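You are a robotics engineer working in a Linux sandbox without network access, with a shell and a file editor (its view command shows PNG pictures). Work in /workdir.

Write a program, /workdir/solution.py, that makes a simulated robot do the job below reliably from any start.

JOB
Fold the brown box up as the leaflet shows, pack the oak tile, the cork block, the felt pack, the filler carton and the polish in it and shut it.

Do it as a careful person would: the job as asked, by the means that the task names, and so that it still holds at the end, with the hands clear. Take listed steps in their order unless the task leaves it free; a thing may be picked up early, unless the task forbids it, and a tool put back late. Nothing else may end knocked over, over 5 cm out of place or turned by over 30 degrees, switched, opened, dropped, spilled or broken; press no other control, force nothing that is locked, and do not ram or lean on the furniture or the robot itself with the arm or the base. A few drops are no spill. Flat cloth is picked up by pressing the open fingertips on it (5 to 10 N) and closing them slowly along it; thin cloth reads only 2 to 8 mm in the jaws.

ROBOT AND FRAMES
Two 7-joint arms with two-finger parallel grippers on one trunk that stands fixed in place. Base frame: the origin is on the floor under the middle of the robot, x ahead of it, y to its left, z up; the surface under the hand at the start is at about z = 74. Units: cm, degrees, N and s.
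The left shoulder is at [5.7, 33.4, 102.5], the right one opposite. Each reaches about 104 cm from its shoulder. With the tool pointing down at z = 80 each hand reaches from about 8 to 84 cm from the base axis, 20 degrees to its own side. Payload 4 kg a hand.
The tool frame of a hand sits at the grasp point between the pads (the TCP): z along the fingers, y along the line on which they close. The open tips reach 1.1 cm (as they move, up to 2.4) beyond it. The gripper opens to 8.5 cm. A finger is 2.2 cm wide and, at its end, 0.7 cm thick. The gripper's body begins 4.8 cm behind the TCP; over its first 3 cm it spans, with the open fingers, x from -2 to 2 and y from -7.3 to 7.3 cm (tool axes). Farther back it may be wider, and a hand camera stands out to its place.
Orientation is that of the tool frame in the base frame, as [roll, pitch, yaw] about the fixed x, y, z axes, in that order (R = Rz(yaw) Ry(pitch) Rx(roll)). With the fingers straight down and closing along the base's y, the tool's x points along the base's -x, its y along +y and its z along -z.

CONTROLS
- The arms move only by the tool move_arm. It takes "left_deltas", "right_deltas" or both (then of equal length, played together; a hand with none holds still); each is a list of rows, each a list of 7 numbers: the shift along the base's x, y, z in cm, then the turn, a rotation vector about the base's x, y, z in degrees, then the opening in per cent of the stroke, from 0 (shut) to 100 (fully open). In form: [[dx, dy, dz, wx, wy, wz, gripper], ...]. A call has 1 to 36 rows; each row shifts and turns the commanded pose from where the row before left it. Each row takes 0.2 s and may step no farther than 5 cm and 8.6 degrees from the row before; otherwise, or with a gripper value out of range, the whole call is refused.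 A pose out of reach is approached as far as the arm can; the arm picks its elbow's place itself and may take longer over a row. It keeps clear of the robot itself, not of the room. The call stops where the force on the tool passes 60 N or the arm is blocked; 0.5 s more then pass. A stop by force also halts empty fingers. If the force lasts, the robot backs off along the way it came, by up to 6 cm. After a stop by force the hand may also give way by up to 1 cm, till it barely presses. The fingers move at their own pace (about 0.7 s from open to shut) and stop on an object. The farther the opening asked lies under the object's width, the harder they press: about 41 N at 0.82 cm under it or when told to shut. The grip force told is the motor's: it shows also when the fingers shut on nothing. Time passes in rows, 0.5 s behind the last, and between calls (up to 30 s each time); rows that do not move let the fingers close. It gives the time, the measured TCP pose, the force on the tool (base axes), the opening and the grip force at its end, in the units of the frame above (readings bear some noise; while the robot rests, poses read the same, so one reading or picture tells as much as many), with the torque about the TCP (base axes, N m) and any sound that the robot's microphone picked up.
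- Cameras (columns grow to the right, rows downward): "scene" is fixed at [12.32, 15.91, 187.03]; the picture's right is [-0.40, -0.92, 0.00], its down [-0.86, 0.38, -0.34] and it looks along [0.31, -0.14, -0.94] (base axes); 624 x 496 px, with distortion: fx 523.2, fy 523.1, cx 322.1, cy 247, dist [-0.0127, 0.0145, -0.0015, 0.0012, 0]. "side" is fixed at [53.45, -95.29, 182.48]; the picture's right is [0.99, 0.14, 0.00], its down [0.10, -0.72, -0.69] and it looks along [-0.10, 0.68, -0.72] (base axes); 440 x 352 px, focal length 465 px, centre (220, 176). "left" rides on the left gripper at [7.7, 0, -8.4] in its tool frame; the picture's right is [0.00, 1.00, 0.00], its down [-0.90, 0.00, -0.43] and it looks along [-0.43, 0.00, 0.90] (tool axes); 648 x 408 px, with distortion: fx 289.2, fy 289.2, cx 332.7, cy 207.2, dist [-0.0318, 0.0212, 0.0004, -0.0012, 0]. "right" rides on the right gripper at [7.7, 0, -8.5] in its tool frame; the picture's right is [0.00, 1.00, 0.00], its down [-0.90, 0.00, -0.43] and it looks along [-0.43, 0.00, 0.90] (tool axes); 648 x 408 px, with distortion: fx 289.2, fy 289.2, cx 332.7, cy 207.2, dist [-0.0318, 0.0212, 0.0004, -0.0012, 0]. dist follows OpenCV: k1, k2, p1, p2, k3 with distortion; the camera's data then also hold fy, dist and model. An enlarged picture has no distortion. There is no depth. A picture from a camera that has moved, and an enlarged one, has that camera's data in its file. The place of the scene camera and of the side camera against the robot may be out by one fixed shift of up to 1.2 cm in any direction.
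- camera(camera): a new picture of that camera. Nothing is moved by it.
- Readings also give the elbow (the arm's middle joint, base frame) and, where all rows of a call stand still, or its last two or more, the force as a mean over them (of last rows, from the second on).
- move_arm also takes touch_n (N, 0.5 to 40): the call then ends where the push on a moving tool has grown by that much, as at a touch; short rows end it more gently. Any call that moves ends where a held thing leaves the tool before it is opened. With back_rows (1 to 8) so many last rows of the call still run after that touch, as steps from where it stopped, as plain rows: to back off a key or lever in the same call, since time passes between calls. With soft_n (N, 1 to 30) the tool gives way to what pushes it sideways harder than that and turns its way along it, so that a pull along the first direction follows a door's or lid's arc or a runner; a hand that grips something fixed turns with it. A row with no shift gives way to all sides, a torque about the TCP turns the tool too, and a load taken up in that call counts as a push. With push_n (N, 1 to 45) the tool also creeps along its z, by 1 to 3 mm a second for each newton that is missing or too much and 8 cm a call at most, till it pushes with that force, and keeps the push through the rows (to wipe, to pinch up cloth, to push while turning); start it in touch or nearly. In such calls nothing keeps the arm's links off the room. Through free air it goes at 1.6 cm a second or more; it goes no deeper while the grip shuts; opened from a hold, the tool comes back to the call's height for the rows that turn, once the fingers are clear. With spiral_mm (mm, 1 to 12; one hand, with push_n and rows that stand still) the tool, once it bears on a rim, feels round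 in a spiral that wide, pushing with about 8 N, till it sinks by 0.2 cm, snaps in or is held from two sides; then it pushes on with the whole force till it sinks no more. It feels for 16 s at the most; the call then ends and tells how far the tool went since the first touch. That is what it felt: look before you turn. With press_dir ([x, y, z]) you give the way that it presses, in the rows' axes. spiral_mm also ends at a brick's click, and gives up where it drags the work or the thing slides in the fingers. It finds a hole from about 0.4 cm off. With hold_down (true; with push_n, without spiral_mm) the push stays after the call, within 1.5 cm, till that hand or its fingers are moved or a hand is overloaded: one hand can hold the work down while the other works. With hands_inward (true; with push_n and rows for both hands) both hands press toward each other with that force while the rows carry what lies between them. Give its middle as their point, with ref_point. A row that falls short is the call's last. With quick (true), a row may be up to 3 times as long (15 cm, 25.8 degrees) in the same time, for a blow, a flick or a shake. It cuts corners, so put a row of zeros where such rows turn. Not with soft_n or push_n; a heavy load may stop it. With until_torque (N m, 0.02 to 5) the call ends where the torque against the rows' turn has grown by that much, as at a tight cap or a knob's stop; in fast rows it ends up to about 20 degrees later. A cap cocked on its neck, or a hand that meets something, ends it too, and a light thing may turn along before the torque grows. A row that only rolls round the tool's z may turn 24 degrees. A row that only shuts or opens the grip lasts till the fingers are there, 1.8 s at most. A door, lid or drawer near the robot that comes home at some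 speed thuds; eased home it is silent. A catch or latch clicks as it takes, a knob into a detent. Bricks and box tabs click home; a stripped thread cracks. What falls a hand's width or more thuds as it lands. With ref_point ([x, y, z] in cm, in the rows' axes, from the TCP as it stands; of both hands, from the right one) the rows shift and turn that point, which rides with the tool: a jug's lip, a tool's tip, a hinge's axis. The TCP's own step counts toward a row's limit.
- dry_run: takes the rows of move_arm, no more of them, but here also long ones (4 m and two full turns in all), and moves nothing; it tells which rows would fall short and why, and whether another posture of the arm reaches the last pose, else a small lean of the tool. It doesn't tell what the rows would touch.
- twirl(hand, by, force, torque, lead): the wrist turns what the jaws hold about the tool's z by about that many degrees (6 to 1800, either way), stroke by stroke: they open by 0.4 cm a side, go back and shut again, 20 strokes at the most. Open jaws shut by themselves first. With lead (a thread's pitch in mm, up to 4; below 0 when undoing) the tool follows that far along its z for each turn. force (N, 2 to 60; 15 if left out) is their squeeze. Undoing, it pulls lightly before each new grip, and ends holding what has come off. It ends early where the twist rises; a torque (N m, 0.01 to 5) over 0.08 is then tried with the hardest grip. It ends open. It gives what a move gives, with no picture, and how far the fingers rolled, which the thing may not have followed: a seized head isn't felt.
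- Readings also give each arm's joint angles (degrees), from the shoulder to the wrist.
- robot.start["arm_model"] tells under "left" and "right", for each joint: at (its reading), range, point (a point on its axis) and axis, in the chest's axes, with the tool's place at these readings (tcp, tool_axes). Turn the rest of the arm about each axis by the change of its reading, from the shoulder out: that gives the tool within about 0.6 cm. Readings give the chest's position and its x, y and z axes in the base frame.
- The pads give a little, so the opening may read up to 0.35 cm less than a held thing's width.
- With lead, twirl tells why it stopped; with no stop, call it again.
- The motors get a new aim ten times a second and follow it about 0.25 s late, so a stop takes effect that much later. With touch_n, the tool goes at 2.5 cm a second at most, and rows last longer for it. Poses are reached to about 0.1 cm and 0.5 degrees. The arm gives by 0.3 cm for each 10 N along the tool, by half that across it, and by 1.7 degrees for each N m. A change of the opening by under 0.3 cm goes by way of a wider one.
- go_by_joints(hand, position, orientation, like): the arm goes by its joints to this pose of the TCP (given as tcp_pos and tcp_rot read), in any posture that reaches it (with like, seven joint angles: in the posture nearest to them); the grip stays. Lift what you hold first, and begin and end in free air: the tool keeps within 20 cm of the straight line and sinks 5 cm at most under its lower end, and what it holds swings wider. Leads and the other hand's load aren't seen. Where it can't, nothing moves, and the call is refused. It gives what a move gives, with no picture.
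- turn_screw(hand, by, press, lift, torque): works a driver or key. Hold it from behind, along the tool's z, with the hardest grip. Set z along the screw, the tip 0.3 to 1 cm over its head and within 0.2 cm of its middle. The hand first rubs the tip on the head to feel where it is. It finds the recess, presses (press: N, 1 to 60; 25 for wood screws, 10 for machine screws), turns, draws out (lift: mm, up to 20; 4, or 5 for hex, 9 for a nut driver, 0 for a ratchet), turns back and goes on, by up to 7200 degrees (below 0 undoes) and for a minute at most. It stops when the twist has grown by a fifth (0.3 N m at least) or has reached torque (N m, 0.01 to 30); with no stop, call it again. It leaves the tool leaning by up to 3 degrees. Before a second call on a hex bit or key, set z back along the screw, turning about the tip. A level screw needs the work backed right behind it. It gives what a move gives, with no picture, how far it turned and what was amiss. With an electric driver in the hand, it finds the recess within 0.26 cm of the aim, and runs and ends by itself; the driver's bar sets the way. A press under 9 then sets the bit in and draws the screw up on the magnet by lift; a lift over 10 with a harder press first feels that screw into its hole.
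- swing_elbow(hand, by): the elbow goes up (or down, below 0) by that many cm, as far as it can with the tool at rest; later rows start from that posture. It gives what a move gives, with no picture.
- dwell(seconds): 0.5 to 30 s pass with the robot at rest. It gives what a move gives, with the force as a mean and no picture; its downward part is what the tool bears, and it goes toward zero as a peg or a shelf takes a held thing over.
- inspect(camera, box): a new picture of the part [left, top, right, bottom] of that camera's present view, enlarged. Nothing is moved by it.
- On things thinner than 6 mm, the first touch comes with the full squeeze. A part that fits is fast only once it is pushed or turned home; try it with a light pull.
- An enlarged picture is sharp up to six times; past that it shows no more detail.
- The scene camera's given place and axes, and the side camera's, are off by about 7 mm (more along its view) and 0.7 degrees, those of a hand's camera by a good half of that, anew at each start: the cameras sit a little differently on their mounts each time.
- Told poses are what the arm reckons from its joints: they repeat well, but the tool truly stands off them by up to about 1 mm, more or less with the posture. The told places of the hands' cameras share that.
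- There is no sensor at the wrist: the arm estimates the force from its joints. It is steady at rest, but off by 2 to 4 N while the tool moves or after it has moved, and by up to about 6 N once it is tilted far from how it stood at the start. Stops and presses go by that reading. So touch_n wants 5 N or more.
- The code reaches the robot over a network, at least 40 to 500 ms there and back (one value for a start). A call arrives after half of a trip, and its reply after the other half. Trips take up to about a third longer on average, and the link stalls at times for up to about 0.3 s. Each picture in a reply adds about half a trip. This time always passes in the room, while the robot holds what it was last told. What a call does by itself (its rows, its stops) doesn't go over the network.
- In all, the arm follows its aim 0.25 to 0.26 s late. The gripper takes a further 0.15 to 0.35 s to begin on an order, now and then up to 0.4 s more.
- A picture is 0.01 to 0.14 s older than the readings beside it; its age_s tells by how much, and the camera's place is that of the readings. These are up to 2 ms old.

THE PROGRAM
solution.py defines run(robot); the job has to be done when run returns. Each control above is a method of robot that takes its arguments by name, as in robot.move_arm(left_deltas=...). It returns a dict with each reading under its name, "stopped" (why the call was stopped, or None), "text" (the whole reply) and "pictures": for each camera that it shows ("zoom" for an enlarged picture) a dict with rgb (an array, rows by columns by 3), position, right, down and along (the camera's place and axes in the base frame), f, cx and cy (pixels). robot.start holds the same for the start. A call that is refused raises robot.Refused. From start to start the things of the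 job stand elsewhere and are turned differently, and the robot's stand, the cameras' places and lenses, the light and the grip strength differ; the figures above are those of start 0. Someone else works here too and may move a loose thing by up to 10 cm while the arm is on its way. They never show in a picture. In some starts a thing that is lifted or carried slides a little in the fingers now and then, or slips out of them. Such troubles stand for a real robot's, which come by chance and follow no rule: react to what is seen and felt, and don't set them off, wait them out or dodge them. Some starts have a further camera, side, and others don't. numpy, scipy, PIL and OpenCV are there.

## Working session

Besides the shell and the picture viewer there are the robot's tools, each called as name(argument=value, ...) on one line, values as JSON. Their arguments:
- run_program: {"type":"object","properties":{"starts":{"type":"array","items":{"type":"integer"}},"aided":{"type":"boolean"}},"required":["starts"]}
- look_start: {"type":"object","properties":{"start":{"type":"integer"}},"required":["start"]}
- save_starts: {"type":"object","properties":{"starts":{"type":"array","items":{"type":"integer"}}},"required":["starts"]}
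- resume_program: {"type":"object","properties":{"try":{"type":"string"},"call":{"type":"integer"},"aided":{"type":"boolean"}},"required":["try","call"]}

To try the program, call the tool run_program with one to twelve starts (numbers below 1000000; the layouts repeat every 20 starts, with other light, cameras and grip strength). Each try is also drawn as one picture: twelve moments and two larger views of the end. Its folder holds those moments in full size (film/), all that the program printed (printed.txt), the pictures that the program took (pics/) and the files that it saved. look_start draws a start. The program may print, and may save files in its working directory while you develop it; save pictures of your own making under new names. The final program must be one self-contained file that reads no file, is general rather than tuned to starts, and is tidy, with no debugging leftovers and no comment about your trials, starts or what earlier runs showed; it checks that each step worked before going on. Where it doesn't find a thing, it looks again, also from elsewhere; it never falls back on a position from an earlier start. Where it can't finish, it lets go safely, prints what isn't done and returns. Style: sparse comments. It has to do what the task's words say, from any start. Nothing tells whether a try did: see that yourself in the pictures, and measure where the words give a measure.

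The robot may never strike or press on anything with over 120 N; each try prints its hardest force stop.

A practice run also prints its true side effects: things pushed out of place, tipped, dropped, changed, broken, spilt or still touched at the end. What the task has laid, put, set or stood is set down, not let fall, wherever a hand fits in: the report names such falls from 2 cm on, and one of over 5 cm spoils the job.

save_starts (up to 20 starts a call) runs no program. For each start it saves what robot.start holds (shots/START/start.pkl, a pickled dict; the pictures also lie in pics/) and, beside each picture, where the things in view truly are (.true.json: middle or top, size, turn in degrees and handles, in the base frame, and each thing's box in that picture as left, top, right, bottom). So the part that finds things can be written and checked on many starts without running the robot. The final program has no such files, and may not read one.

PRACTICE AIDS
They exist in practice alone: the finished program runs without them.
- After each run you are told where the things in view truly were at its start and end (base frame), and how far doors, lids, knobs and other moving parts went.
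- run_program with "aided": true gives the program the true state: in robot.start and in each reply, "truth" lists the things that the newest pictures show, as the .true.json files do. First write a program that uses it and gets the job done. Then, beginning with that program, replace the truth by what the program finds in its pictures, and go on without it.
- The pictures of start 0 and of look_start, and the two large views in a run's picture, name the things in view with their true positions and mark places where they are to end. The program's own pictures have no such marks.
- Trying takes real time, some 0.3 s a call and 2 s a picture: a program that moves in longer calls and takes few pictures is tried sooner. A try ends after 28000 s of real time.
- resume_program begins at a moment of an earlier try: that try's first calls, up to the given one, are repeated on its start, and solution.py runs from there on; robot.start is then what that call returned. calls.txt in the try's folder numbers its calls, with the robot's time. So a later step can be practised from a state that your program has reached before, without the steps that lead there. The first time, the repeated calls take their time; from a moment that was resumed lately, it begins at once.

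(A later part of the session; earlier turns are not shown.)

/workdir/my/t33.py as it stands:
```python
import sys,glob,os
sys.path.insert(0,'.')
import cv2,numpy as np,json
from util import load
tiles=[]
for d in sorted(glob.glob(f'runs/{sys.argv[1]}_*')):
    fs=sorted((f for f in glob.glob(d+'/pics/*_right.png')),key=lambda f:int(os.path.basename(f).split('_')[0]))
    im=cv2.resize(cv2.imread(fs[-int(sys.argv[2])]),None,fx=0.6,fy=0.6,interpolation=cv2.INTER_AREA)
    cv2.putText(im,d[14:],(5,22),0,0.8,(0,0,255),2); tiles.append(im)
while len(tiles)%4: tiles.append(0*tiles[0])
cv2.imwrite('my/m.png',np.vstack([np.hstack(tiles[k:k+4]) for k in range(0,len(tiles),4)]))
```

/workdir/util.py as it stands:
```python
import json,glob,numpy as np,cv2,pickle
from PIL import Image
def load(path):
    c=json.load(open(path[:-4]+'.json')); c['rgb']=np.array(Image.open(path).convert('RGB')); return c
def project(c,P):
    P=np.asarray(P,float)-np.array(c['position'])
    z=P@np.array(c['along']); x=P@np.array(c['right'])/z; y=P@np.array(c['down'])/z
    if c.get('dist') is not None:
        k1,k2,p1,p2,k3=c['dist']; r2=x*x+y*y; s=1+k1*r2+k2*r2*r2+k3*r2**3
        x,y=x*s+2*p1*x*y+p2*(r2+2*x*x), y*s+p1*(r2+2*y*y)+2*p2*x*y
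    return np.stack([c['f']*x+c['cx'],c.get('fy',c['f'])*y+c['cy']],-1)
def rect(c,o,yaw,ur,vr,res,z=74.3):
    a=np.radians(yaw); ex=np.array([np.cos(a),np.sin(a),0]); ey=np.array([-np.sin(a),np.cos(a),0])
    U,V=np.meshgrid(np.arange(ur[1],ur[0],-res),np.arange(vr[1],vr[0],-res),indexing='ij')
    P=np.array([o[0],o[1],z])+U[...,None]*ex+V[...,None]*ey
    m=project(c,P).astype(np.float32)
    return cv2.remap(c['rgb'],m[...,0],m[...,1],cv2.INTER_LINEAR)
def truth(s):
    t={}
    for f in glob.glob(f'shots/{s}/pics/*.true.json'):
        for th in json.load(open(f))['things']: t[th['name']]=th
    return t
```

run_program(starts=[90,91,92,93,94,95,96,97,98,99])

```text
start 90: the program ran to its end; ended at 661 s after 381 calls; force stops 0; side effects: none; picture: runs/071_start90/film.png
truly, at the start (base frame, cm): brown box middle [62.4, -5.6, 74.1], turned -16.0 degrees; oak tile middle [71.0, 39.7, 74.9], turned 44.0 degrees; brown box inside top [62.5, -5.5, 74.3], turned -16.0 degrees; cork block middle [57.6, 42.8, 74.9], turned -31.0 degrees; felt pack middle [62.8, -36.8, 74.9], turned 60.0 degrees; filler carton middle [73.9, -32.9, 74.8], turned -37.0 degrees; polish middle [53.1, -33.4, 74.9], turned -148.0 degrees; brown box left back ear middle [54.0, 10.4, 74.1], turned to 0.0 degrees (shut 90.0, open 0.0); brown box left lid wing middle [58.6, 22.6, 74.1], turned to 0.0 degrees (shut 90.0, open 0.0); brown box back wall middle [66.1, 7.0, 74.1], turned to -0.0 degrees (shut 90.0, open 0.0); brown box left side middle [50.3, -2.1, 74.1], turned to 0.0 degrees (shut 90.0, open 0.0); brown box lid middle [69.7, 19.0, 74.1], turned to 0.0 degrees (shut 90.0, open 0.0); brown box inner wall middle [57.2, -23.5, 74.1], turned to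 0.0 degrees (shut 90.0, open 0.0); brown box left front ear middle [46.6, -14.8, 74.1], turned to -0.0 degrees (shut 90.0, open 0.0); brown box wall top middle [58.0, -20.9, 74.1], turned to 0.0 degrees (shut 90.0, open 0.0); brown box front wall middle [58.8, -18.2, 74.1], turned to -0.0 degrees (shut 90.0, open 0.0)
truly, at the end (base frame, cm): brown box inside top [62.0, -5.8, 74.3], turned -17.0 degrees; brown box wall top middle [58.9, -15.9, 79.0], turned to 94.1 degrees (shut 90.0, open 0.0); brown box lid flap middle [59.1, -15.1, 76.6], turned to 86.1 degrees (shut 90.0, open 0.0); brown box front wall middle [58.8, -16.2, 76.6], turned to 89.4 degrees (shut 90.0, open 0.0); brown box inner wall middle [59.0, -15.5, 76.6], turned to 85.1 degrees (shut 90.0, open 0.0); brown box lid middle [62.1, -5.3, 78.8], turned to 93.6 degrees (shut 90.0, open 0.0); brown box back wall middle [65.1, 4.3, 76.6], turned to 87.5 degrees (shut 90.0, open 0.0); brown box right lid wing middle [71.2, -8.4, 76.9], turned to 95.1 degrees (shut 90.0, open 0.0); brown box left lid wing middle [52.8, -2.7, 76.9], turned to 90.2 degrees (shut 90.0, open 0.0); brown box left side middle [52.2, -3.0, 76.6], turned to 90.3 degrees (shut 90.0, open 0.0); brown box right side middle [71.6, -9.0, 76.6], turned to 90.2 degrees (shut 90.0, open 0.0); leaflet middle [94.4, -6.2, 87.3], turned -96.0 degrees
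truly, parts that move: brown box left back ear turns from 90 (shut) to 0 (open) degrees: 0 at the start, -75 to 164.6 on the way, 89.5 at the end; brown box left lid wing turns from 90 (shut) to 0 (open) degrees: 0 at the start, 0 to 152.9 on the way, 90.2 at the end; brown box back wall turns from 90 (shut) to 0 (open) degrees: -0 at the start, -0.2 to 90.6 on the way, 87.5 at the end; brown box left side turns from 90 (shut) to 0 (open) degrees: 0 at the start, 0 to 159.8 on the way, 90.3 at the end; brown box lid turns from 90 (shut) to 0 (open) degrees: 0 at the start, -1.6 to 93.6 on the way, 93.6 at the end; brown box inner wall turns from 90 (shut) to 0 (open) degrees: 0 at the start, -0.6 to 109.4 on the way, 85.1 at the end; brown box left front ear turns from 90 (shut) to 0 (open) degrees: -0 at the start, -75.1 to 164.6 on the way, 89.6 at the end; brown box wall top turns from 90 (shut) to 0 (open) degrees: 0 at the start, -0.9 to 98.3 on the way, 94.1 at the end
The box is folded, packed and shut.

start 91: the program ran to its end; ended at 653 s after 381 calls; force stops 0; side effects: none; picture: runs/071_start91/film.png
truly, at the start (base frame, cm): brown box middle [47.3, -21.2, 74.1], turned -8.0 degrees; oak tile middle [50.4, 31.2, 74.9], turned -173.0 degrees; brown box inside top [47.3, -21.0, 74.3], turned -8.0 degrees; cork block middle [40.2, 22.6, 74.9], turned 80.0 degrees; felt pack middle [41.7, -47.0, 74.9], turned -8.0 degrees; filler carton middle [48.3, -59.8, 74.8], turned -14.0 degrees; polish middle [32.1, -49.6, 74.9], turned 131.0 degrees; brown box left back ear middle [36.7, -6.4, 74.1], turned to 0.0 degrees (shut 90.0, open 0.0); brown box left lid wing middle [39.6, 6.3, 74.1], turned to 0.0 degrees (shut 90.0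, open 0.0); brown box back wall middle [49.2, -8.2, 74.1], turned to -0.0 degrees (shut 90.0, open 0.0); brown box inner wall middle [44.5, -39.6, 74.1], turned to 0.0 degrees (shut 90.0, open 0.0); brown box wall top middle [44.9, -36.9, 74.1], turned to 0.0 degrees (shut 90.0, open 0.0); brown box lid middle [51.0, 4.2, 74.1], turned to 0.0 degrees (shut 90.0, open 0.0); brown box left side middle [34.8, -19.3, 74.1], turned to 0.0 degrees (shut 90.0, open 0.0); brown box front wall middle [45.3, -34.2, 74.1], turned to -0.0 degrees (shut 90.0, open 0.0); brown box right front ear middle [57.8, -36.2, 74.1], turned to -0.0 degrees (shut 90.0, open 0.0)
truly, at the end (base frame, cm): brown box inside top [46.9, -21.3, 74.3], turned -9.0 degrees; brown box wall top middle [45.2, -31.7, 79.0], turned to 94.1 degrees (shut 90.0, open 0.0); brown box lid flap middle [45.4, -30.9, 76.8], turned to 86.4 degrees (shut 90.0, open 0.0); brown box front wall middle [45.2, -32.1, 76.6], turned to 89.5 degrees (shut 90.0, open 0.0); brown box inner wall middle [45.3, -31.4, 76.6], turned to 85.1 degrees (shut 90.0, open 0.0); brown box lid middle [47.0, -20.8, 78.9], turned to 93.3 degrees (shut 90.0, open 0.0); brown box back wall middle [48.6, -10.9, 76.6], turned to 87.5 degrees (shut 90.0, open 0.0); brown box left lid wing middle [37.5, -19.6, 77.0], turned to 92.7 degrees (shut 90.0, open 0.0); brown box right lid wing middle [56.4, -22.7, 77.0], turned to 93.9 degrees (shut 90.0, open 0.0); brown box left side middle [36.9, -19.9, 76.6], turned to 91.4 degrees (shut 90.0, open 0.0); brown box right side middle [56.9, -23.1, 76.6], turned to 90.7 degrees (shut 90.0, open 0.0); leaflet middle [80.4, -18.8, 87.3], turned -102.0 degrees
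truly, parts that move: brown box left back ear turns from 90 (shut) to 0 (open) degrees: 0 at the start, -74.9 to 163.5 on the way, 89.5 at the end; brown box left lid wing turns from 90 (shut) to 0 (open) degrees: 0 at the start, 0 to 157.4 on the way, 92.7 at the end; brown box back wall turns from 90 (shut) to 0 (open) degrees: -0 at the start, -0.2 to 90.6 on the way, 87.5 at the end; brown box inner wall turns from 90 (shut) to 0 (open) degrees: 0 at the start, -1.6 to 108.9 on the way, 85.1 at the end; brown box wall top turns from 90 (shut) to 0 (open) degrees: 0 at the start, 0 to 98.7 on the way, 94.1 at the end; brown box lid turns from 90 (shut) to 0 (open) degrees: 0 at the start, -1.6 to 93.3 on the way, 93.3 at the end; brown box left side turns from 90 (shut) to 0 (open) degrees: 0 at the start, 0 to 159.8 on the way, 91.4 at the end; brown box front wall turns from 90 (shut) to 0 (open) degrees: -0 at the start, -0 to 90.9 on the way, 89.5 at the end
The box is folded, packed and shut.

start 92: the program ran to its end; ended at 655 s after 385 calls; force stops 0; side effects: none; picture: runs/071_start92/film.png
truly, at the start (base frame, cm): brown box middle [58.3, -2.5, 74.1], turned 11.0 degrees; oak tile middle [51.6, 47.2, 74.9], turned -148.0 degrees; brown box inside top [58.2, -2.4, 74.3], turned 11.0 degrees; cork block middle [73.5, 51.9, 74.9], turned -67.0 degrees; felt pack middle [65.2, -31.8, 74.9], turned 161.0 degrees; filler carton middle [54.5, -37.1, 74.8], turned -63.0 degrees; polish middle [44.8, -30.9, 74.9], turned -5.0 degrees; brown box left front ear middle [48.3, -17.9, 74.1], turned to -0.0 degrees (shut 90.0, open 0.0); brown box inner wall middle [61.7, -20.9, 74.1], turned to 0.0 degrees (shut 90.0, open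 0.0); brown box left lid wing middle [42.0, 20.9, 74.1], turned to 0.0 degrees (shut 90.0, open 0.0); brown box wall top middle [61.2, -18.2, 74.1], turned to -0.0 degrees (shut 90.0, open 0.0); brown box front wall middle [60.7, -15.4, 74.1], turned to -0.0 degrees (shut 90.0, open 0.0); brown box left back ear middle [43.5, 8.0, 74.1], turned to 0.0 degrees (shut 90.0, open 0.0); brown box lid middle [53.5, 22.7, 74.1], turned to 0.0 degrees (shut 90.0, open 0.0); brown box left side middle [45.9, -4.9, 74.1], turned to 0.0 degrees (shut 90.0, open 0.0); brown box back wall middle [55.8, 10.4, 74.1], turned to -0.0 degrees (shut 90.0, open 0.0)
truly, at the end (base frame, cm): brown box inside top [58.0, -2.6, 74.3], turned 11.0 degrees; brown box wall top middle [60.0, -12.9, 79.0], turned to 94.0 degrees (shut 90.0, open 0.0); brown box lid flap middle [59.8, -12.1, 76.6], turned to 86.1 degrees (shut 90.0, open 0.0); brown box front wall middle [60.0, -13.2, 76.6], turned to 89.4 degrees (shut 90.0, open 0.0); brown box inner wall middle [59.9, -12.5, 76.6], turned to 85.2 degrees (shut 90.0, open 0.0); brown box lid middle [57.9, -2.0, 78.9], turned to 93.6 degrees (shut 90.0, open 0.0); brown box back wall middle [56.1, 7.9, 76.6], turned to 87.5 degrees (shut 90.0, open 0.0); brown box left lid wing middle [48.5, -4.1, 76.9], turned to 91.8 degrees (shut 90.0, open 0.0); brown box right lid wing middle [67.4, -0.6, 76.9], turned to 94.1 degrees (shut 90.0, open 0.0); brown box left side middle [48.1, -4.6, 76.6], turned to 90.5 degrees (shut 90.0, open 0.0); brown box right side middle [68.0, -0.8, 76.6], turned to 90.0 degrees (shut 90.0, open 0.0); leaflet middle [89.4, -1.2, 87.3], turned -96.0 degrees
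truly, parts that move: brown box left front ear turns from 90 (shut) to 0 (open) degrees: -0 at the start, -73.7 to 166 on the way, 89.6 at the end; brown box inner wall turns from 90 (shut) to 0 (open) degrees: 0 at the start, -0.8 to 108.5 on the way, 85.2 at the end; brown box left lid wing turns from 90 (shut) to 0 (open) degrees: 0 at the start, 0 to 155.7 on the way, 91.8 at the end; brown box wall top turns from 90 (shut) to 0 (open) degrees: -0 at the start, -0 to 98.3 on the way, 94 at the end; brown box front wall turns from 90 (shut) to 0 (open) degrees: -0 at the start, -0 to 90.7 on the way, 89.4 at the end; brown box left back ear turns from 90 (shut) to 0 (open) degrees: 0 at the start, -73.6 to 163.4 on the way, 89.5 at the end; brown box lid turns from 90 (shut) to 0 (open) degrees: 0 at the start, -1.6 to 93.6 on the way, 93.6 at the end; brown box left side turns from 90 (shut) to 0 (open) degrees: 0 at the start, 0 to 159.4 on the way, 90.5 at the end
The box is folded, packed and shut.

start 93: the program ran to its end; ended at 791 s after 440 calls; force stops 0; side effects: none; picture: runs/071_start93/film.png
truly, at the start (base frame, cm): brown box middle [56.8, -22.0, 74.1], turned -23.0 degrees; oak tile middle [78.6, 31.0, 74.9], turned -145.0 degrees; brown box inside top [56.9, -21.8, 74.3], turned -23.0 degrees; cork block middle [50.7, 23.3, 74.9], turned -89.0 degrees; felt pack middle [53.1, -52.0, 74.9], turned 128.0 degrees; filler carton middle [77.1, -52.7, 74.8], turned -96.0 degrees; polish middle [42.9, -43.3, 74.9], turned -112.0 degrees; brown box left back ear middle [50.2, -5.0, 74.1], turned to 0.0 degrees (shut 90.0, open 0.0); brown box left lid wing middle [56.1, 6.6, 74.1], turned to 0.0 degrees (shut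 90.0, open 0.0); brown box left front ear middle [40.1, -29.3, 74.1], turned to -0.0 degrees (shut 90.0, open 0.0); brown box inner wall middle [49.6, -39.2, 74.1], turned to 0.0 degrees (shut 90.0, open 0.0); brown box wall top middle [50.7, -36.6, 74.1], turned to 0.0 degrees (shut 90.0, open 0.0); brown box front wall middle [51.7, -34.1, 74.1], turned to -0.0 degrees (shut 90.0, open 0.0); brown box left side middle [45.2, -17.1, 74.1], turned to 0.0 degrees (shut 90.0, open 0.0); brown box back wall middle [61.9, -9.8, 74.1], turned to -0.0 degrees (shut 90.0, open 0.0); brown box right front ear middle [63.3, -39.0, 74.1], turned to -0.0 degrees (shut 90.0, open 0.0)
truly, at the end (base frame, cm): brown box inside top [55.9, -22.5, 74.3], turned -24.0 degrees; brown box wall top middle [51.7, -32.2, 79.0], turned to 93.1 degrees (shut 90.0, open 0.0); brown box lid flap middle [52.1, -31.4, 76.6], turned to 86.0 degrees (shut 90.0, open 0.0); brown box inner wall middle [51.9, -31.8, 76.6], turned to 86.1 degrees (shut 90.0, open 0.0); brown box front wall middle [51.6, -32.5, 76.6], turned to 89.4 degrees (shut 90.0, open 0.0); brown box lid middle [56.1, -22.0, 78.8], turned to 93.7 degrees (shut 90.0, open 0.0); brown box back wall middle [60.2, -12.8, 76.6], turned to 87.5 degrees (shut 90.0, open 0.0); brown box left lid wing middle [47.2, -18.5, 76.9], turned to 91.4 degrees (shut 90.0, open 0.0); brown box right lid wing middle [64.8, -26.1, 76.9], turned to 94.8 degrees (shut 90.0, open 0.0); brown box left side middle [46.6, -18.7, 76.6], turned to 91.2 degrees (shut 90.0, open 0.0); brown box right side middle [65.1, -26.7, 76.6], turned to 90.8 degrees (shut 90.0, open 0.0); leaflet middle [89.8, -20.0, 87.3], turned -99.0 degrees
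truly, parts that move: brown box left back ear turns from 90 (shut) to 0 (open) degrees: 0 at the start, -73.7 to 164.8 on the way, 89.5 at the end; brown box left lid wing turns from 90 (shut) to 0 (open) degrees: 0 at the start, 0 to 154.8 on the way, 91.4 at the end; brown box left front ear turns from 90 (shut) to 0 (open) degrees: -0 at the start, -73.7 to 162.4 on the way, 89.6 at the end; brown box inner wall turns from 90 (shut) to 0 (open) degrees: 0 at the start, -0.9 to 109.5 on the way, 86.1 at the end; brown box wall top turns from 90 (shut) to 0 (open) degrees: 0 at the start, 0 to 98.3 on the way, 93.1 at the end; brown box front wall turns from 90 (shut) to 0 (open) degrees: -0 at the start, -0 to 90.7 on the way, 89.4 at the end; brown box left side turns from 90 (shut) to 0 (open) degrees: 0 at the start, 0 to 159.4 on the way, 91.2 at the end; brown box back wall turns from 90 (shut) to 0 (open) degrees: -0 at the start, -0.2 to 90.6 on the way, 87.5 at the end
Could not lock the front wall: the front wall is bent by only 49 degrees
The box is folded, packed and shut.

start 94: the program ran to its end; ended at 627 s after 374 calls; force stops 0; side effects: none; picture: runs/071_start94/film.png
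truly, at the start (base frame, cm): brown box middle [48.5, -9.9, 74.1], turned 16.0 degrees; oak tile middle [58.6, 31.9, 74.9], turned -96.0 degrees; brown box inside top [48.5, -9.7, 74.3], turned 16.0 degrees; cork block middle [68.1, 46.8, 74.9], turned -129.0 degrees; felt pack middle [37.5, -38.5, 74.9], turned 123.0 degrees; filler carton middle [51.2, -45.3, 74.8], turned 49.0 degrees; polish middle [31.9, -28.2, 74.9], turned -105.0 degrees; brown box right lid wing middle [52.4, 18.4, 74.1], turned to 0.0 degrees (shut 90.0, open 0.0); brown box lid middle [41.3, 14.8, 74.1], turned to 0.0 degrees (shut 90.0, open 0.0); brown box right back ear middle [56.9, 6.2, 74.1], turned to 0.0 degrees (shut 90.0, open 0.0); brown box back wall middle [44.8, 2.7, 74.1], turned to -0.0 degrees (shut 90.0, open 0.0); brown box lid flap middle [37.9, 26.5, 74.1], turned to 0.0 degrees (shut 90.0, open 0.0); brown box left front ear middle [40.2, -26.1, 74.1], turned to -0.0 degrees (shut 90.0, open 0.0); brown box inner wall middle [53.8, -27.8, 74.1], turned to 0.0 degrees (shut 90.0, open 0.0); brown box wall top middle [53.0, -25.1, 74.1], turned to -0.0 degrees (shut 90.0, open 0.0); brown box front wall middle [52.2, -22.5, 74.1], turned to -0.0 degrees (shut 90.0, open 0.0)
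truly, at the end (base frame, cm): brown box middle [48.4, -10.1, 74.1], turned 16.0 degrees; brown box inside top [48.4, -9.9, 74.3], turned 16.0 degrees; brown box wall top middle [51.3, -20.0, 79.0], turned to 94.1 degrees (shut 90.0, open 0.0); brown box lid flap middle [51.1, -19.2, 76.8], turned to 86.4 degrees (shut 90.0, open 0.0); brown box front wall middle [51.4, -20.3, 76.6], turned to 89.4 degrees (shut 90.0, open 0.0); brown box inner wall middle [51.2, -19.6, 76.6], turned to 85.1 degrees (shut 90.0, open 0.0); brown box lid middle [48.2, -9.4, 78.9], turned to 93.3 degrees (shut 90.0, open 0.0); brown box back wall middle [45.4, 0.3, 76.6], turned to 87.5 degrees (shut 90.0, open 0.0); brown box right lid wing middle [57.5, -7.0, 77.0], turned to 94.1 degrees (shut 90.0, open 0.0); brown box left lid wing middle [39.1, -12.4, 77.0], turned to 93.1 degrees (shut 90.0, open 0.0); brown box right side middle [58.1, -7.2, 76.6], turned to 90.2 degrees (shut 90.0, open 0.0); brown box left side middle [38.7, -12.9, 76.6], turned to 90.3 degrees (shut 90.0, open 0.0); leaflet middle [80.1, -8.5, 87.3], turned -100.0 degrees
truly, parts that move: brown box right lid wing turns from 90 (shut) to 0 (open) degrees: 0 at the start, 0 to 160.1 on the way, 94.1 at the end; brown box lid turns from 90 (shut) to 0 (open) degrees: 0 at the start, -1.7 to 93.3 on the way, 93.3 at the end; brown box right back ear turns from 90 (shut) to 0 (open) degrees: 0 at the start, -76.5 to 163.9 on the way, 92.6 at the end; brown box back wall turns from 90 (shut) to 0 (open) degrees: -0 at the start, -0.2 to 90.6 on the way, 87.5 at the end; brown box lid flap turns from 90 (shut) to 0 (open) degrees: 0 at the start, 0 to 108.2 on the way, 86.4 at the end; brown box left front ear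 turns from 90 (shut) to 0 (open) degrees: -0 at the start, -75.6 to 164.4 on the way, 89.6 at the end; brown box inner wall turns from 90 (shut) to 0 (open) degrees: 0 at the start, -0.7 to 108.3 on the way, 85.1 at the end; brown box wall top turns from 90 (shut) to 0 (open) degrees: -0 at the start, -0 to 98.3 on the way, 94.1 at the end
The box is folded, packed and shut.

start 95: the program ran to its end; ended at 877 s after 393 calls; force stops 0; side effects: none; picture: runs/071_start95/film.png
truly, at the start (base frame, cm): brown box middle [60.5, 4.5, 74.1], turned -15.0 degrees; oak tile middle [85.9, 46.9, 74.9], turned 46.0 degrees; brown box inside top [60.5, 4.7, 74.3], turned -15.0 degrees; cork block middle [59.5, 51.7, 74.9], turned -89.0 degrees; felt pack middle [54.6, -23.1, 74.9], turned 157.0 degrees; filler carton middle [77.0, -35.9, 74.8], turned 171.0 degrees; polish middle [52.5, -37.7, 74.9], turned 100.0 degrees; brown box left front ear middle [44.9, -5.0, 74.1], turned to -0.0 degrees (shut 90.0, open 0.0); brown box left back ear middle [51.7, 20.4, 74.1], turned to 0.0 degrees (shut 90.0, open 0.0); brown box inner wall middle [55.7, -13.5, 74.1], turned to 0.0 degrees (shut 90.0, open 0.0); brown box wall top middle [56.4, -10.9, 74.1], turned to 0.0 degrees (shut 90.0, open 0.0); brown box left side middle [48.3, 7.8, 74.1], turned to 0.0 degrees (shut 90.0, open 0.0); brown box front wall middle [57.1, -8.2, 74.1], turned to -0.0 degrees (shut 90.0, open 0.0); brown box left lid wing middle [56.0, 32.7, 74.1], turned to 0.0 degrees (shut 90.0, open 0.0); brown box back wall middle [63.9, 17.2, 74.1], turned to -0.0 degrees (shut 90.0, open 0.0); brown box right front ear middle [69.3, -11.5, 74.1], turned to -0.0 degrees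 (shut 90.0, open 0.0)
truly, at the end (base frame, cm): brown box middle [58.5, 1.7, 74.1], turned -16.0 degrees; brown box inside top [58.5, 1.8, 74.3], turned -16.0 degrees; brown box wall top middle [55.7, -8.3, 79.1], turned to 88.7 degrees (shut 90.0, open 0.0); brown box lid flap middle [55.9, -7.5, 76.7], turned to 86.2 degrees (shut 90.0, open 0.0); brown box inner wall middle [55.8, -8.0, 76.7], turned to 90.5 degrees (shut 90.0, open 0.0); brown box front wall middle [55.6, -8.6, 76.6], turned to 89.4 degrees (shut 90.0, open 0.0); brown box lid middle [58.7, 2.3, 78.9], turned to 93.5 degrees (shut 90.0, open 0.0); brown box right lid wing middle [67.8, -0.5, 76.9], turned to 93.6 degrees (shut 90.0, open 0.0); brown box right side middle [68.3, -1.1, 76.6], turned to 90.2 degrees (shut 90.0, open 0.0); brown box back wall middle [61.4, 12.0, 76.6], turned to 87.5 degrees (shut 90.0, open 0.0); brown box left lid wing middle [49.3, 4.6, 76.9], turned to 91.5 degrees (shut 90.0, open 0.0); brown box left side middle [48.7, 4.4, 76.6], turned to 90.4 degrees (shut 90.0, open 0.0); leaflet middle [94.0, -6.4, 87.3], turned -101.0 degrees
truly, parts that move: brown box left front ear turns from 90 (shut) to 0 (open) degrees: -0 at the start, -71.8 to 163.7 on the way, 89.6 at the end; brown box left back ear turns from 90 (shut) to 0 (open) degrees: 0 at the start, -71.8 to 162.4 on the way, 89.5 at the end; brown box inner wall turns from 90 (shut) to 0 (open) degrees: 0 at the start, -1.1 to 109.6 on the way, 90.5 at the end; brown box wall top turns from 90 (shut) to 0 (open) degrees: 0 at the start, -1.4 to 98.2 on the way, 88.7 at the end; brown box left side turns from 90 (shut) to 0 (open) degrees: 0 at the start, 0 to 158.8 on the way, 90.4 at the end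; brown box front wall turns from 90 (shut) to 0 (open) degrees: -0 at the start, -0 to 91 on the way, 89.4 at the end; brown box left lid wing turns from 90 (shut) to 0 (open) degrees: 0 at the start, 0 to 155 on the way, 91.5 at the end; brown box back wall turns from 90 (shut) to 0 (open) degrees: -0 at the start, -0.2 to 90.6 on the way, 87.5 at the end
The box is folded, packed and shut.

start 96: the program ran to its end; ended at 698 s after 411 calls; force stops 0; side effects: none; picture: runs/071_start96/film.png
truly, at the start (base frame, cm): brown box middle [53.4, -2.4, 74.1], turned -5.0 degrees; oak tile middle [73.3, 39.2, 74.9], turned -7.0 degrees; brown box inside top [53.4, -2.3, 74.3], turned -5.0 degrees; cork block middle [47.5, 43.9, 74.9], turned 37.0 degrees; felt pack middle [62.5, -35.9, 74.9], turned 33.0 degrees; filler carton middle [45.6, -31.6, 74.8], turned -125.0 degrees; polish middle [51.7, -44.0, 74.9], turned 120.0 degrees; brown box lid middle [55.7, 23.2, 74.1], turned to 0.0 degrees (shut 90.0, open 0.0); brown box left lid wing middle [44.1, 24.6, 74.1], turned to 0.0 degrees (shut 90.0, open 0.0); brown box back wall middle [54.6, 10.6, 74.1], turned to -0.0 degrees (shut 90.0, open 0.0); brown box left back ear middle [42.0, 11.7, 74.1], turned to 0.0 degrees (shut 90.0, open 0.0); brown box inner wall middle [51.7, -21.0, 74.1], turned to 0.0 degrees (shut 90.0, open 0.0); brown box right lid wing middle [67.3, 22.5, 74.1], turned to 0.0 degrees (shut 90.0, open 0.0); brown box wall top middle [52.0, -18.3, 74.1], turned to 0.0 degrees (shut 90.0, open 0.0); brown box lid flap middle [56.8, 35.3, 74.1], turned to 0.0 degrees (shut 90.0, open 0.0); brown box front wall middle [52.2, -15.5, 74.1], turned to -0.0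 degrees (shut 90.0, open 0.0)
truly, at the end (base frame, cm): brown box inside top [50.8, -2.2, 74.3], turned -5.0 degrees; brown box wall top middle [49.9, -12.7, 79.0], turned to 94.0 degrees (shut 90.0, open 0.0); brown box lid flap middle [50.0, -11.9, 76.6], turned to 86.0 degrees (shut 90.0, open 0.0); brown box front wall middle [49.9, -13.0, 76.6], turned to 89.4 degrees (shut 90.0, open 0.0); brown box inner wall middle [49.9, -12.3, 76.6], turned to 85.1 degrees (shut 90.0, open 0.0); brown box lid middle [50.9, -1.7, 78.8], turned to 93.7 degrees (shut 90.0, open 0.0); brown box back wall middle [51.8, 8.3, 76.6], turned to 87.5 degrees (shut 90.0, open 0.0); brown box left lid wing middle [41.2, -1.1, 76.9], turned to 91.0 degrees (shut 90.0, open 0.0); brown box right lid wing middle [60.4, -2.8, 76.9], turned to 93.4 degrees (shut 90.0, open 0.0); brown box left side middle [40.7, -1.5, 76.6], turned to 90.3 degrees (shut 90.0, open 0.0); brown box right side middle [60.9, -3.3, 76.6], turned to 90.3 degrees (shut 90.0, open 0.0); leaflet middle [79.4, -6.2, 87.3], turned -96.0 degrees
truly, parts that move: brown box lid turns from 90 (shut) to 0 (open) degrees: 0 at the start, -1.6 to 93.7 on the way, 93.7 at the end; brown box left lid wing turns from 90 (shut) to 0 (open) degrees: 0 at the start, 0 to 154.6 on the way, 91 at the end; brown box back wall turns from 90 (shut) to 0 (open) degrees: -0 at the start, -0.2 to 90.6 on the way, 87.5 at the end; brown box left back ear turns from 90 (shut) to 0 (open) degrees: 0 at the start, -74.7 to 162.9 on the way, 89.5 at the end; brown box inner wall turns from 90 (shut) to 0 (open) degrees: 0 at the start, -1.6 to 109 on the way, 85.1 at the end; brown box right lid wing turns from 90 (shut) to 0 (open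) degrees: 0 at the start, 0 to 158.9 on the way, 93.4 at the end; brown box wall top turns from 90 (shut) to 0 (open) degrees: 0 at the start, 0 to 97.9 on the way, 94 at the end; brown box lid flap turns from 90 (shut) to 0 (open) degrees: 0 at the start, 0 to 108.7 on the way, 86 at the end
Could not raise the front wall: its edge has not come up
The box is folded, packed and shut.

start 97: the program ran to its end; ended at 684 s after 383 calls; force stops 0; side effects: none; picture: runs/071_start97/film.png
truly, at the start (base frame, cm): brown box middle [51.1, -6.7, 74.1], turned 9.0 degrees; oak tile middle [48.5, 41.3, 74.9], turned 115.0 degrees; brown box inside top [51.1, -6.6, 74.3], turned 9.0 degrees; cork block middle [60.9, 37.2, 74.9], turned -79.0 degrees; felt pack middle [53.4, -41.5, 74.9], turned 166.0 degrees; filler carton middle [40.4, -53.6, 74.8], turned -27.0 degrees; polish middle [34.0, -31.1, 74.9], turned -18.0 degrees; brown box back wall middle [49.0, 6.2, 74.1], turned to -0.0 degrees (shut 90.0, open 0.0); brown box lid middle [46.9, 18.6, 74.1], turned to 0.0 degrees (shut 90.0, open 0.0); brown box left back ear middle [36.5, 4.1, 74.1], turned to 0.0 degrees (shut 90.0, open 0.0); brown box left lid wing middle [35.3, 17.1, 74.1], turned to 0.0 degrees (shut 90.0, open 0.0); brown box left front ear middle [40.8, -21.9, 74.1], turned to -0.0 degrees (shut 90.0, open 0.0); brown box right back ear middle [61.4, 8.2, 74.1], turned to 0.0 degrees (shut 90.0, open 0.0); brown box inner wall middle [54.2, -25.1, 74.1], turned to 0.0 degrees (shut 90.0, open 0.0); brown box wall top middle [53.7, -22.4, 74.1], turned to 0.0 degrees (shut 90.0, open 0.0); brown box right lid wing middle [58.3, 20.9, 74.1], turned to 0.0 degrees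 (shut 90.0, open 0.0)
truly, at the end (base frame, cm): brown box wall top middle [52.6, -17.3, 79.0], turned to 93.9 degrees (shut 90.0, open 0.0); brown box lid flap middle [52.4, -16.5, 76.8], turned to 86.5 degrees (shut 90.0, open 0.0); brown box front wall middle [52.6, -17.6, 76.6], turned to 89.4 degrees (shut 90.0, open 0.0); brown box inner wall middle [52.5, -16.9, 76.6], turned to 85.2 degrees (shut 90.0, open 0.0); brown box lid middle [50.8, -6.4, 78.9], turned to 93.2 degrees (shut 90.0, open 0.0); brown box back wall middle [49.2, 3.5, 76.6], turned to 87.5 degrees (shut 90.0, open 0.0); brown box right lid wing middle [60.3, -5.2, 77.0], turned to 93.6 degrees (shut 90.0, open 0.0); brown box left lid wing middle [41.4, -8.2, 77.0], turned to 92.0 degrees (shut 90.0, open 0.0); brown box right side middle [60.9, -5.5, 76.6], turned to 90.4 degrees (shut 90.0, open 0.0); brown box left side middle [40.9, -8.7, 76.6], turned to 90.4 degrees (shut 90.0, open 0.0); leaflet middle [79.4, -16.2, 87.3], turned -96.0 degrees
truly, parts that move: brown box back wall turns from 90 (shut) to 0 (open) degrees: -0 at the start, -0.2 to 90.6 on the way, 87.5 at the end; brown box lid turns from 90 (shut) to 0 (open) degrees: 0 at the start, -1.6 to 93.2 on the way, 93.2 at the end; brown box left back ear turns from 90 (shut) to 0 (open) degrees: 0 at the start, -74.2 to 162.4 on the way, 89.5 at the end; brown box left lid wing turns from 90 (shut) to 0 (open) degrees: 0 at the start, 0 to 156.3 on the way, 92 at the end; brown box left front ear turns from 90 (shut) to 0 (open) degrees: -0 at the start, -74.2 to 164.3 on the way, 89.6 at the end; brown box right back ear turns from 90 (shut) to 0 (open) degrees: 0 at the start, -76 to 161.9 on the way, 89.5 at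 the end; brown box inner wall turns from 90 (shut) to 0 (open) degrees: 0 at the start, -0.9 to 109.1 on the way, 85.2 at the end; brown box wall top turns from 90 (shut) to 0 (open) degrees: 0 at the start, 0 to 98.2 on the way, 93.9 at the end
The box is folded, packed and shut.

start 98: the program ran to its end; ended at 847 s after 411 calls; force stops 0; side effects: none; picture: runs/071_start98/film.png
truly, at the start (base frame, cm): brown box middle [50.8, -4.2, 74.1], turned -24.0 degrees; oak tile middle [68.5, 42.3, 74.9], turned 149.0 degrees; brown box inside top [50.8, -4.0, 74.3], turned -24.0 degrees; cork block middle [43.5, 33.9, 74.9], turned -166.0 degrees; felt pack middle [51.0, -31.4, 74.9], turned 17.0 degrees; filler carton middle [58.5, -52.2, 74.8], turned -74.0 degrees; polish middle [41.4, -30.9, 74.9], turned -164.0 degrees; brown box back wall middle [56.0, 7.9, 74.1], turned to -0.0 degrees (shut 90.0, open 0.0); brown box left back ear middle [44.4, 12.9, 74.1], turned to 0.0 degrees (shut 90.0, open 0.0); brown box inner wall middle [43.3, -21.3, 74.1], turned to 0.0 degrees (shut 90.0, open 0.0); brown box wall top middle [44.4, -18.8, 74.1], turned to 0.0 degrees (shut 90.0, open 0.0); brown box lid middle [61.1, 19.4, 74.1], turned to 0.0 degrees (shut 90.0, open 0.0); brown box front wall middle [45.5, -16.2, 74.1], turned to -0.0 degrees (shut 90.0, open 0.0); brown box left lid wing middle [50.5, 24.4, 74.1], turned to 0.0 degrees (shut 90.0, open 0.0); brown box right front ear middle [57.0, -21.3, 74.1], turned to -0.0 degrees (shut 90.0, open 0.0); brown box right back ear middle [67.5, 2.8, 74.1], turned to 0.0 degrees (shut 90.0, open 0.0)
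truly, at the end (base frame, cm): brown box wall top middle [46.2, -14.4, 79.0], turned to 90.9 degrees (shut 90.0, open 0.0); brown box lid flap middle [46.5, -13.6, 76.8], turned to 86.4 degrees (shut 90.0, open 0.0); brown box inner wall middle [46.4, -14.0, 76.6], turned to 88.3 degrees (shut 90.0, open 0.0); brown box front wall middle [46.1, -14.7, 76.6], turned to 89.4 degrees (shut 90.0, open 0.0); brown box lid middle [50.6, -4.2, 78.9], turned to 93.3 degrees (shut 90.0, open 0.0); brown box back wall middle [54.7, 5.0, 76.6], turned to 87.5 degrees (shut 90.0, open 0.0); brown box left lid wing middle [41.6, -0.6, 77.0], turned to 90.2 degrees (shut 90.0, open 0.0); brown box right lid wing middle [59.3, -8.4, 77.0], turned to 94.0 degrees (shut 90.0, open 0.0); brown box left side middle [41.1, -0.8, 76.6], turned to 90.5 degrees (shut 90.0, open 0.0); brown box right side middle [59.6, -9.0, 76.6], turned to 90.3 degrees (shut 90.0, open 0.0); leaflet middle [84.4, -11.2, 87.3], turned -96.0 degrees
truly, parts that move: brown box back wall turns from 90 (shut) to 0 (open) degrees: -0 at the start, -0.2 to 90.6 on the way, 87.5 at the end; brown box left back ear turns from 90 (shut) to 0 (open) degrees: 0 at the start, -73.8 to 165 on the way, 89.5 at the end; brown box inner wall turns from 90 (shut) to 0 (open) degrees: 0 at the start, -1.6 to 109.5 on the way, 88.3 at the end; brown box wall top turns from 90 (shut) to 0 (open) degrees: 0 at the start, 0 to 98.1 on the way, 90.9 at the end; brown box lid turns from 90 (shut) to 0 (open) degrees: 0 at the start, -1.6 to 93.3 on the way, 93.3 at the end; brown box front wall turns from 90 (shut) to 0 (open) degrees: -0 at the start, -0 to 90.8 on the way, 89.4 at the end; brown box left lid wing turns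 from 90 (shut) to 0 (open) degrees: 0 at the start, 0 to 153.2 on the way, 90.2 at the end; brown box right front ear turns from 90 (shut) to 0 (open) degrees: -0 at the start, -75.6 to 163.2 on the way, 89.6 at the end
Could not raise the front wall: its edge has not come up
The box is folded, packed and shut.

start 99: the program ran to its end; ended at 647 s after 396 calls; force stops 0; side effects: none; picture: runs/071_start99/film.png
truly, at the start (base frame, cm): brown box middle [44.4, -8.1, 74.1], turned -8.0 degrees; oak tile middle [54.0, 41.9, 74.9], turned -46.0 degrees; brown box inside top [44.4, -7.9, 74.3], turned -8.0 degrees; cork block middle [43.0, 44.5, 74.9], turned -150.0 degrees; felt pack middle [53.0, -39.2, 74.9], turned -134.0 degrees; filler carton middle [43.8, -43.1, 74.8], turned 90.0 degrees; polish middle [35.4, -35.6, 74.9], turned -123.0 degrees; brown box back wall middle [46.2, 4.9, 74.1], turned to -0.0 degrees (shut 90.0, open 0.0); brown box lid middle [47.9, 17.4, 74.1], turned to 0.0 degrees (shut 90.0, open 0.0); brown box inner wall middle [41.8, -26.6, 74.1], turned to 0.0 degrees (shut 90.0, open 0.0); brown box wall top middle [42.2, -23.8, 74.1], turned to 0.0 degrees (shut 90.0, open 0.0); brown box left back ear middle [33.7, 6.6, 74.1], turned to 0.0 degrees (shut 90.0, open 0.0); brown box left lid wing middle [36.4, 19.3, 74.1], turned to 0.0 degrees (shut 90.0, open 0.0); brown box front wall middle [42.6, -21.1, 74.1], turned to -0.0 degrees (shut 90.0, open 0.0); brown box right lid wing middle [59.5, 16.2, 74.1], turned to 0.0 degrees (shut 90.0, open 0.0); brown box right back ear middle [58.6, 3.2, 74.1], turned to 0.0 degrees (shut 90.0, open 0.0)
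truly, at the end (base frame, cm): brown box inside top [45.3, -7.5, 74.3], turned -5.0 degrees; brown box wall top middle [44.5, -17.9, 79.0], turned to 93.4 degrees (shut 90.0, open 0.0); brown box lid flap middle [44.6, -17.1, 76.8], turned to 86.4 degrees (shut 90.0, open 0.0); brown box inner wall middle [44.5, -17.6, 76.6], turned to 85.8 degrees (shut 90.0, open 0.0); brown box front wall middle [44.5, -18.3, 76.6], turned to 89.4 degrees (shut 90.0, open 0.0); brown box lid middle [45.4, -6.9, 78.9], turned to 93.3 degrees (shut 90.0, open 0.0); brown box back wall middle [46.2, 3.1, 76.6], turned to 87.5 degrees (shut 90.0, open 0.0); brown box right lid wing middle [54.9, -8.0, 77.0], turned to 94.1 degrees (shut 90.0, open 0.0); brown box left lid wing middle [35.7, -6.5, 77.0], turned to 92.4 degrees (shut 90.0, open 0.0); brown box left side middle [35.2, -6.8, 76.6], turned to 90.3 degrees (shut 90.0, open 0.0); brown box right side middle [55.4, -8.4, 76.6], turned to 90.2 degrees (shut 90.0, open 0.0); leaflet middle [79.4, -11.2, 87.3], turned -96.0 degrees
truly, parts that move: brown box back wall turns from 90 (shut) to 0 (open) degrees: -0 at the start, -0.2 to 90.6 on the way, 87.5 at the end; brown box lid turns from 90 (shut) to 0 (open) degrees: 0 at the start, -1.6 to 93.3 on the way, 93.3 at the end; brown box inner wall turns from 90 (shut) to 0 (open) degrees: 0 at the start, -0.6 to 109.6 on the way, 85.8 at the end; brown box wall top turns from 90 (shut) to 0 (open) degrees: 0 at the start, 0 to 97.4 on the way, 93.4 at the end; brown box left back ear turns from 90 (shut) to 0 (open) degrees: 0 at the start, -77 to 162.7 on the way, 89.5 at the end; brown box left lid wing turns from 90 (shut) to 0 (open) degrees: 0 at the start, 0 to 157.1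 on the way, 92.4 at the end; brown box front wall turns from 90 (shut) to 0 (open) degrees: -0 at the start, -0.8 to 90.8 on the way, 89.4 at the end; brown box right lid wing turns from 90 (shut) to 0 (open) degrees: 0 at the start, 0 to 160.2 on the way, 94.1 at the end
Could not fold the near front ear in: the ear has caught on something
The box is folded, packed and shut.
```

```bash
cd /workdir && python3 my/t33.py 071 3
```

```text
(no output)
```

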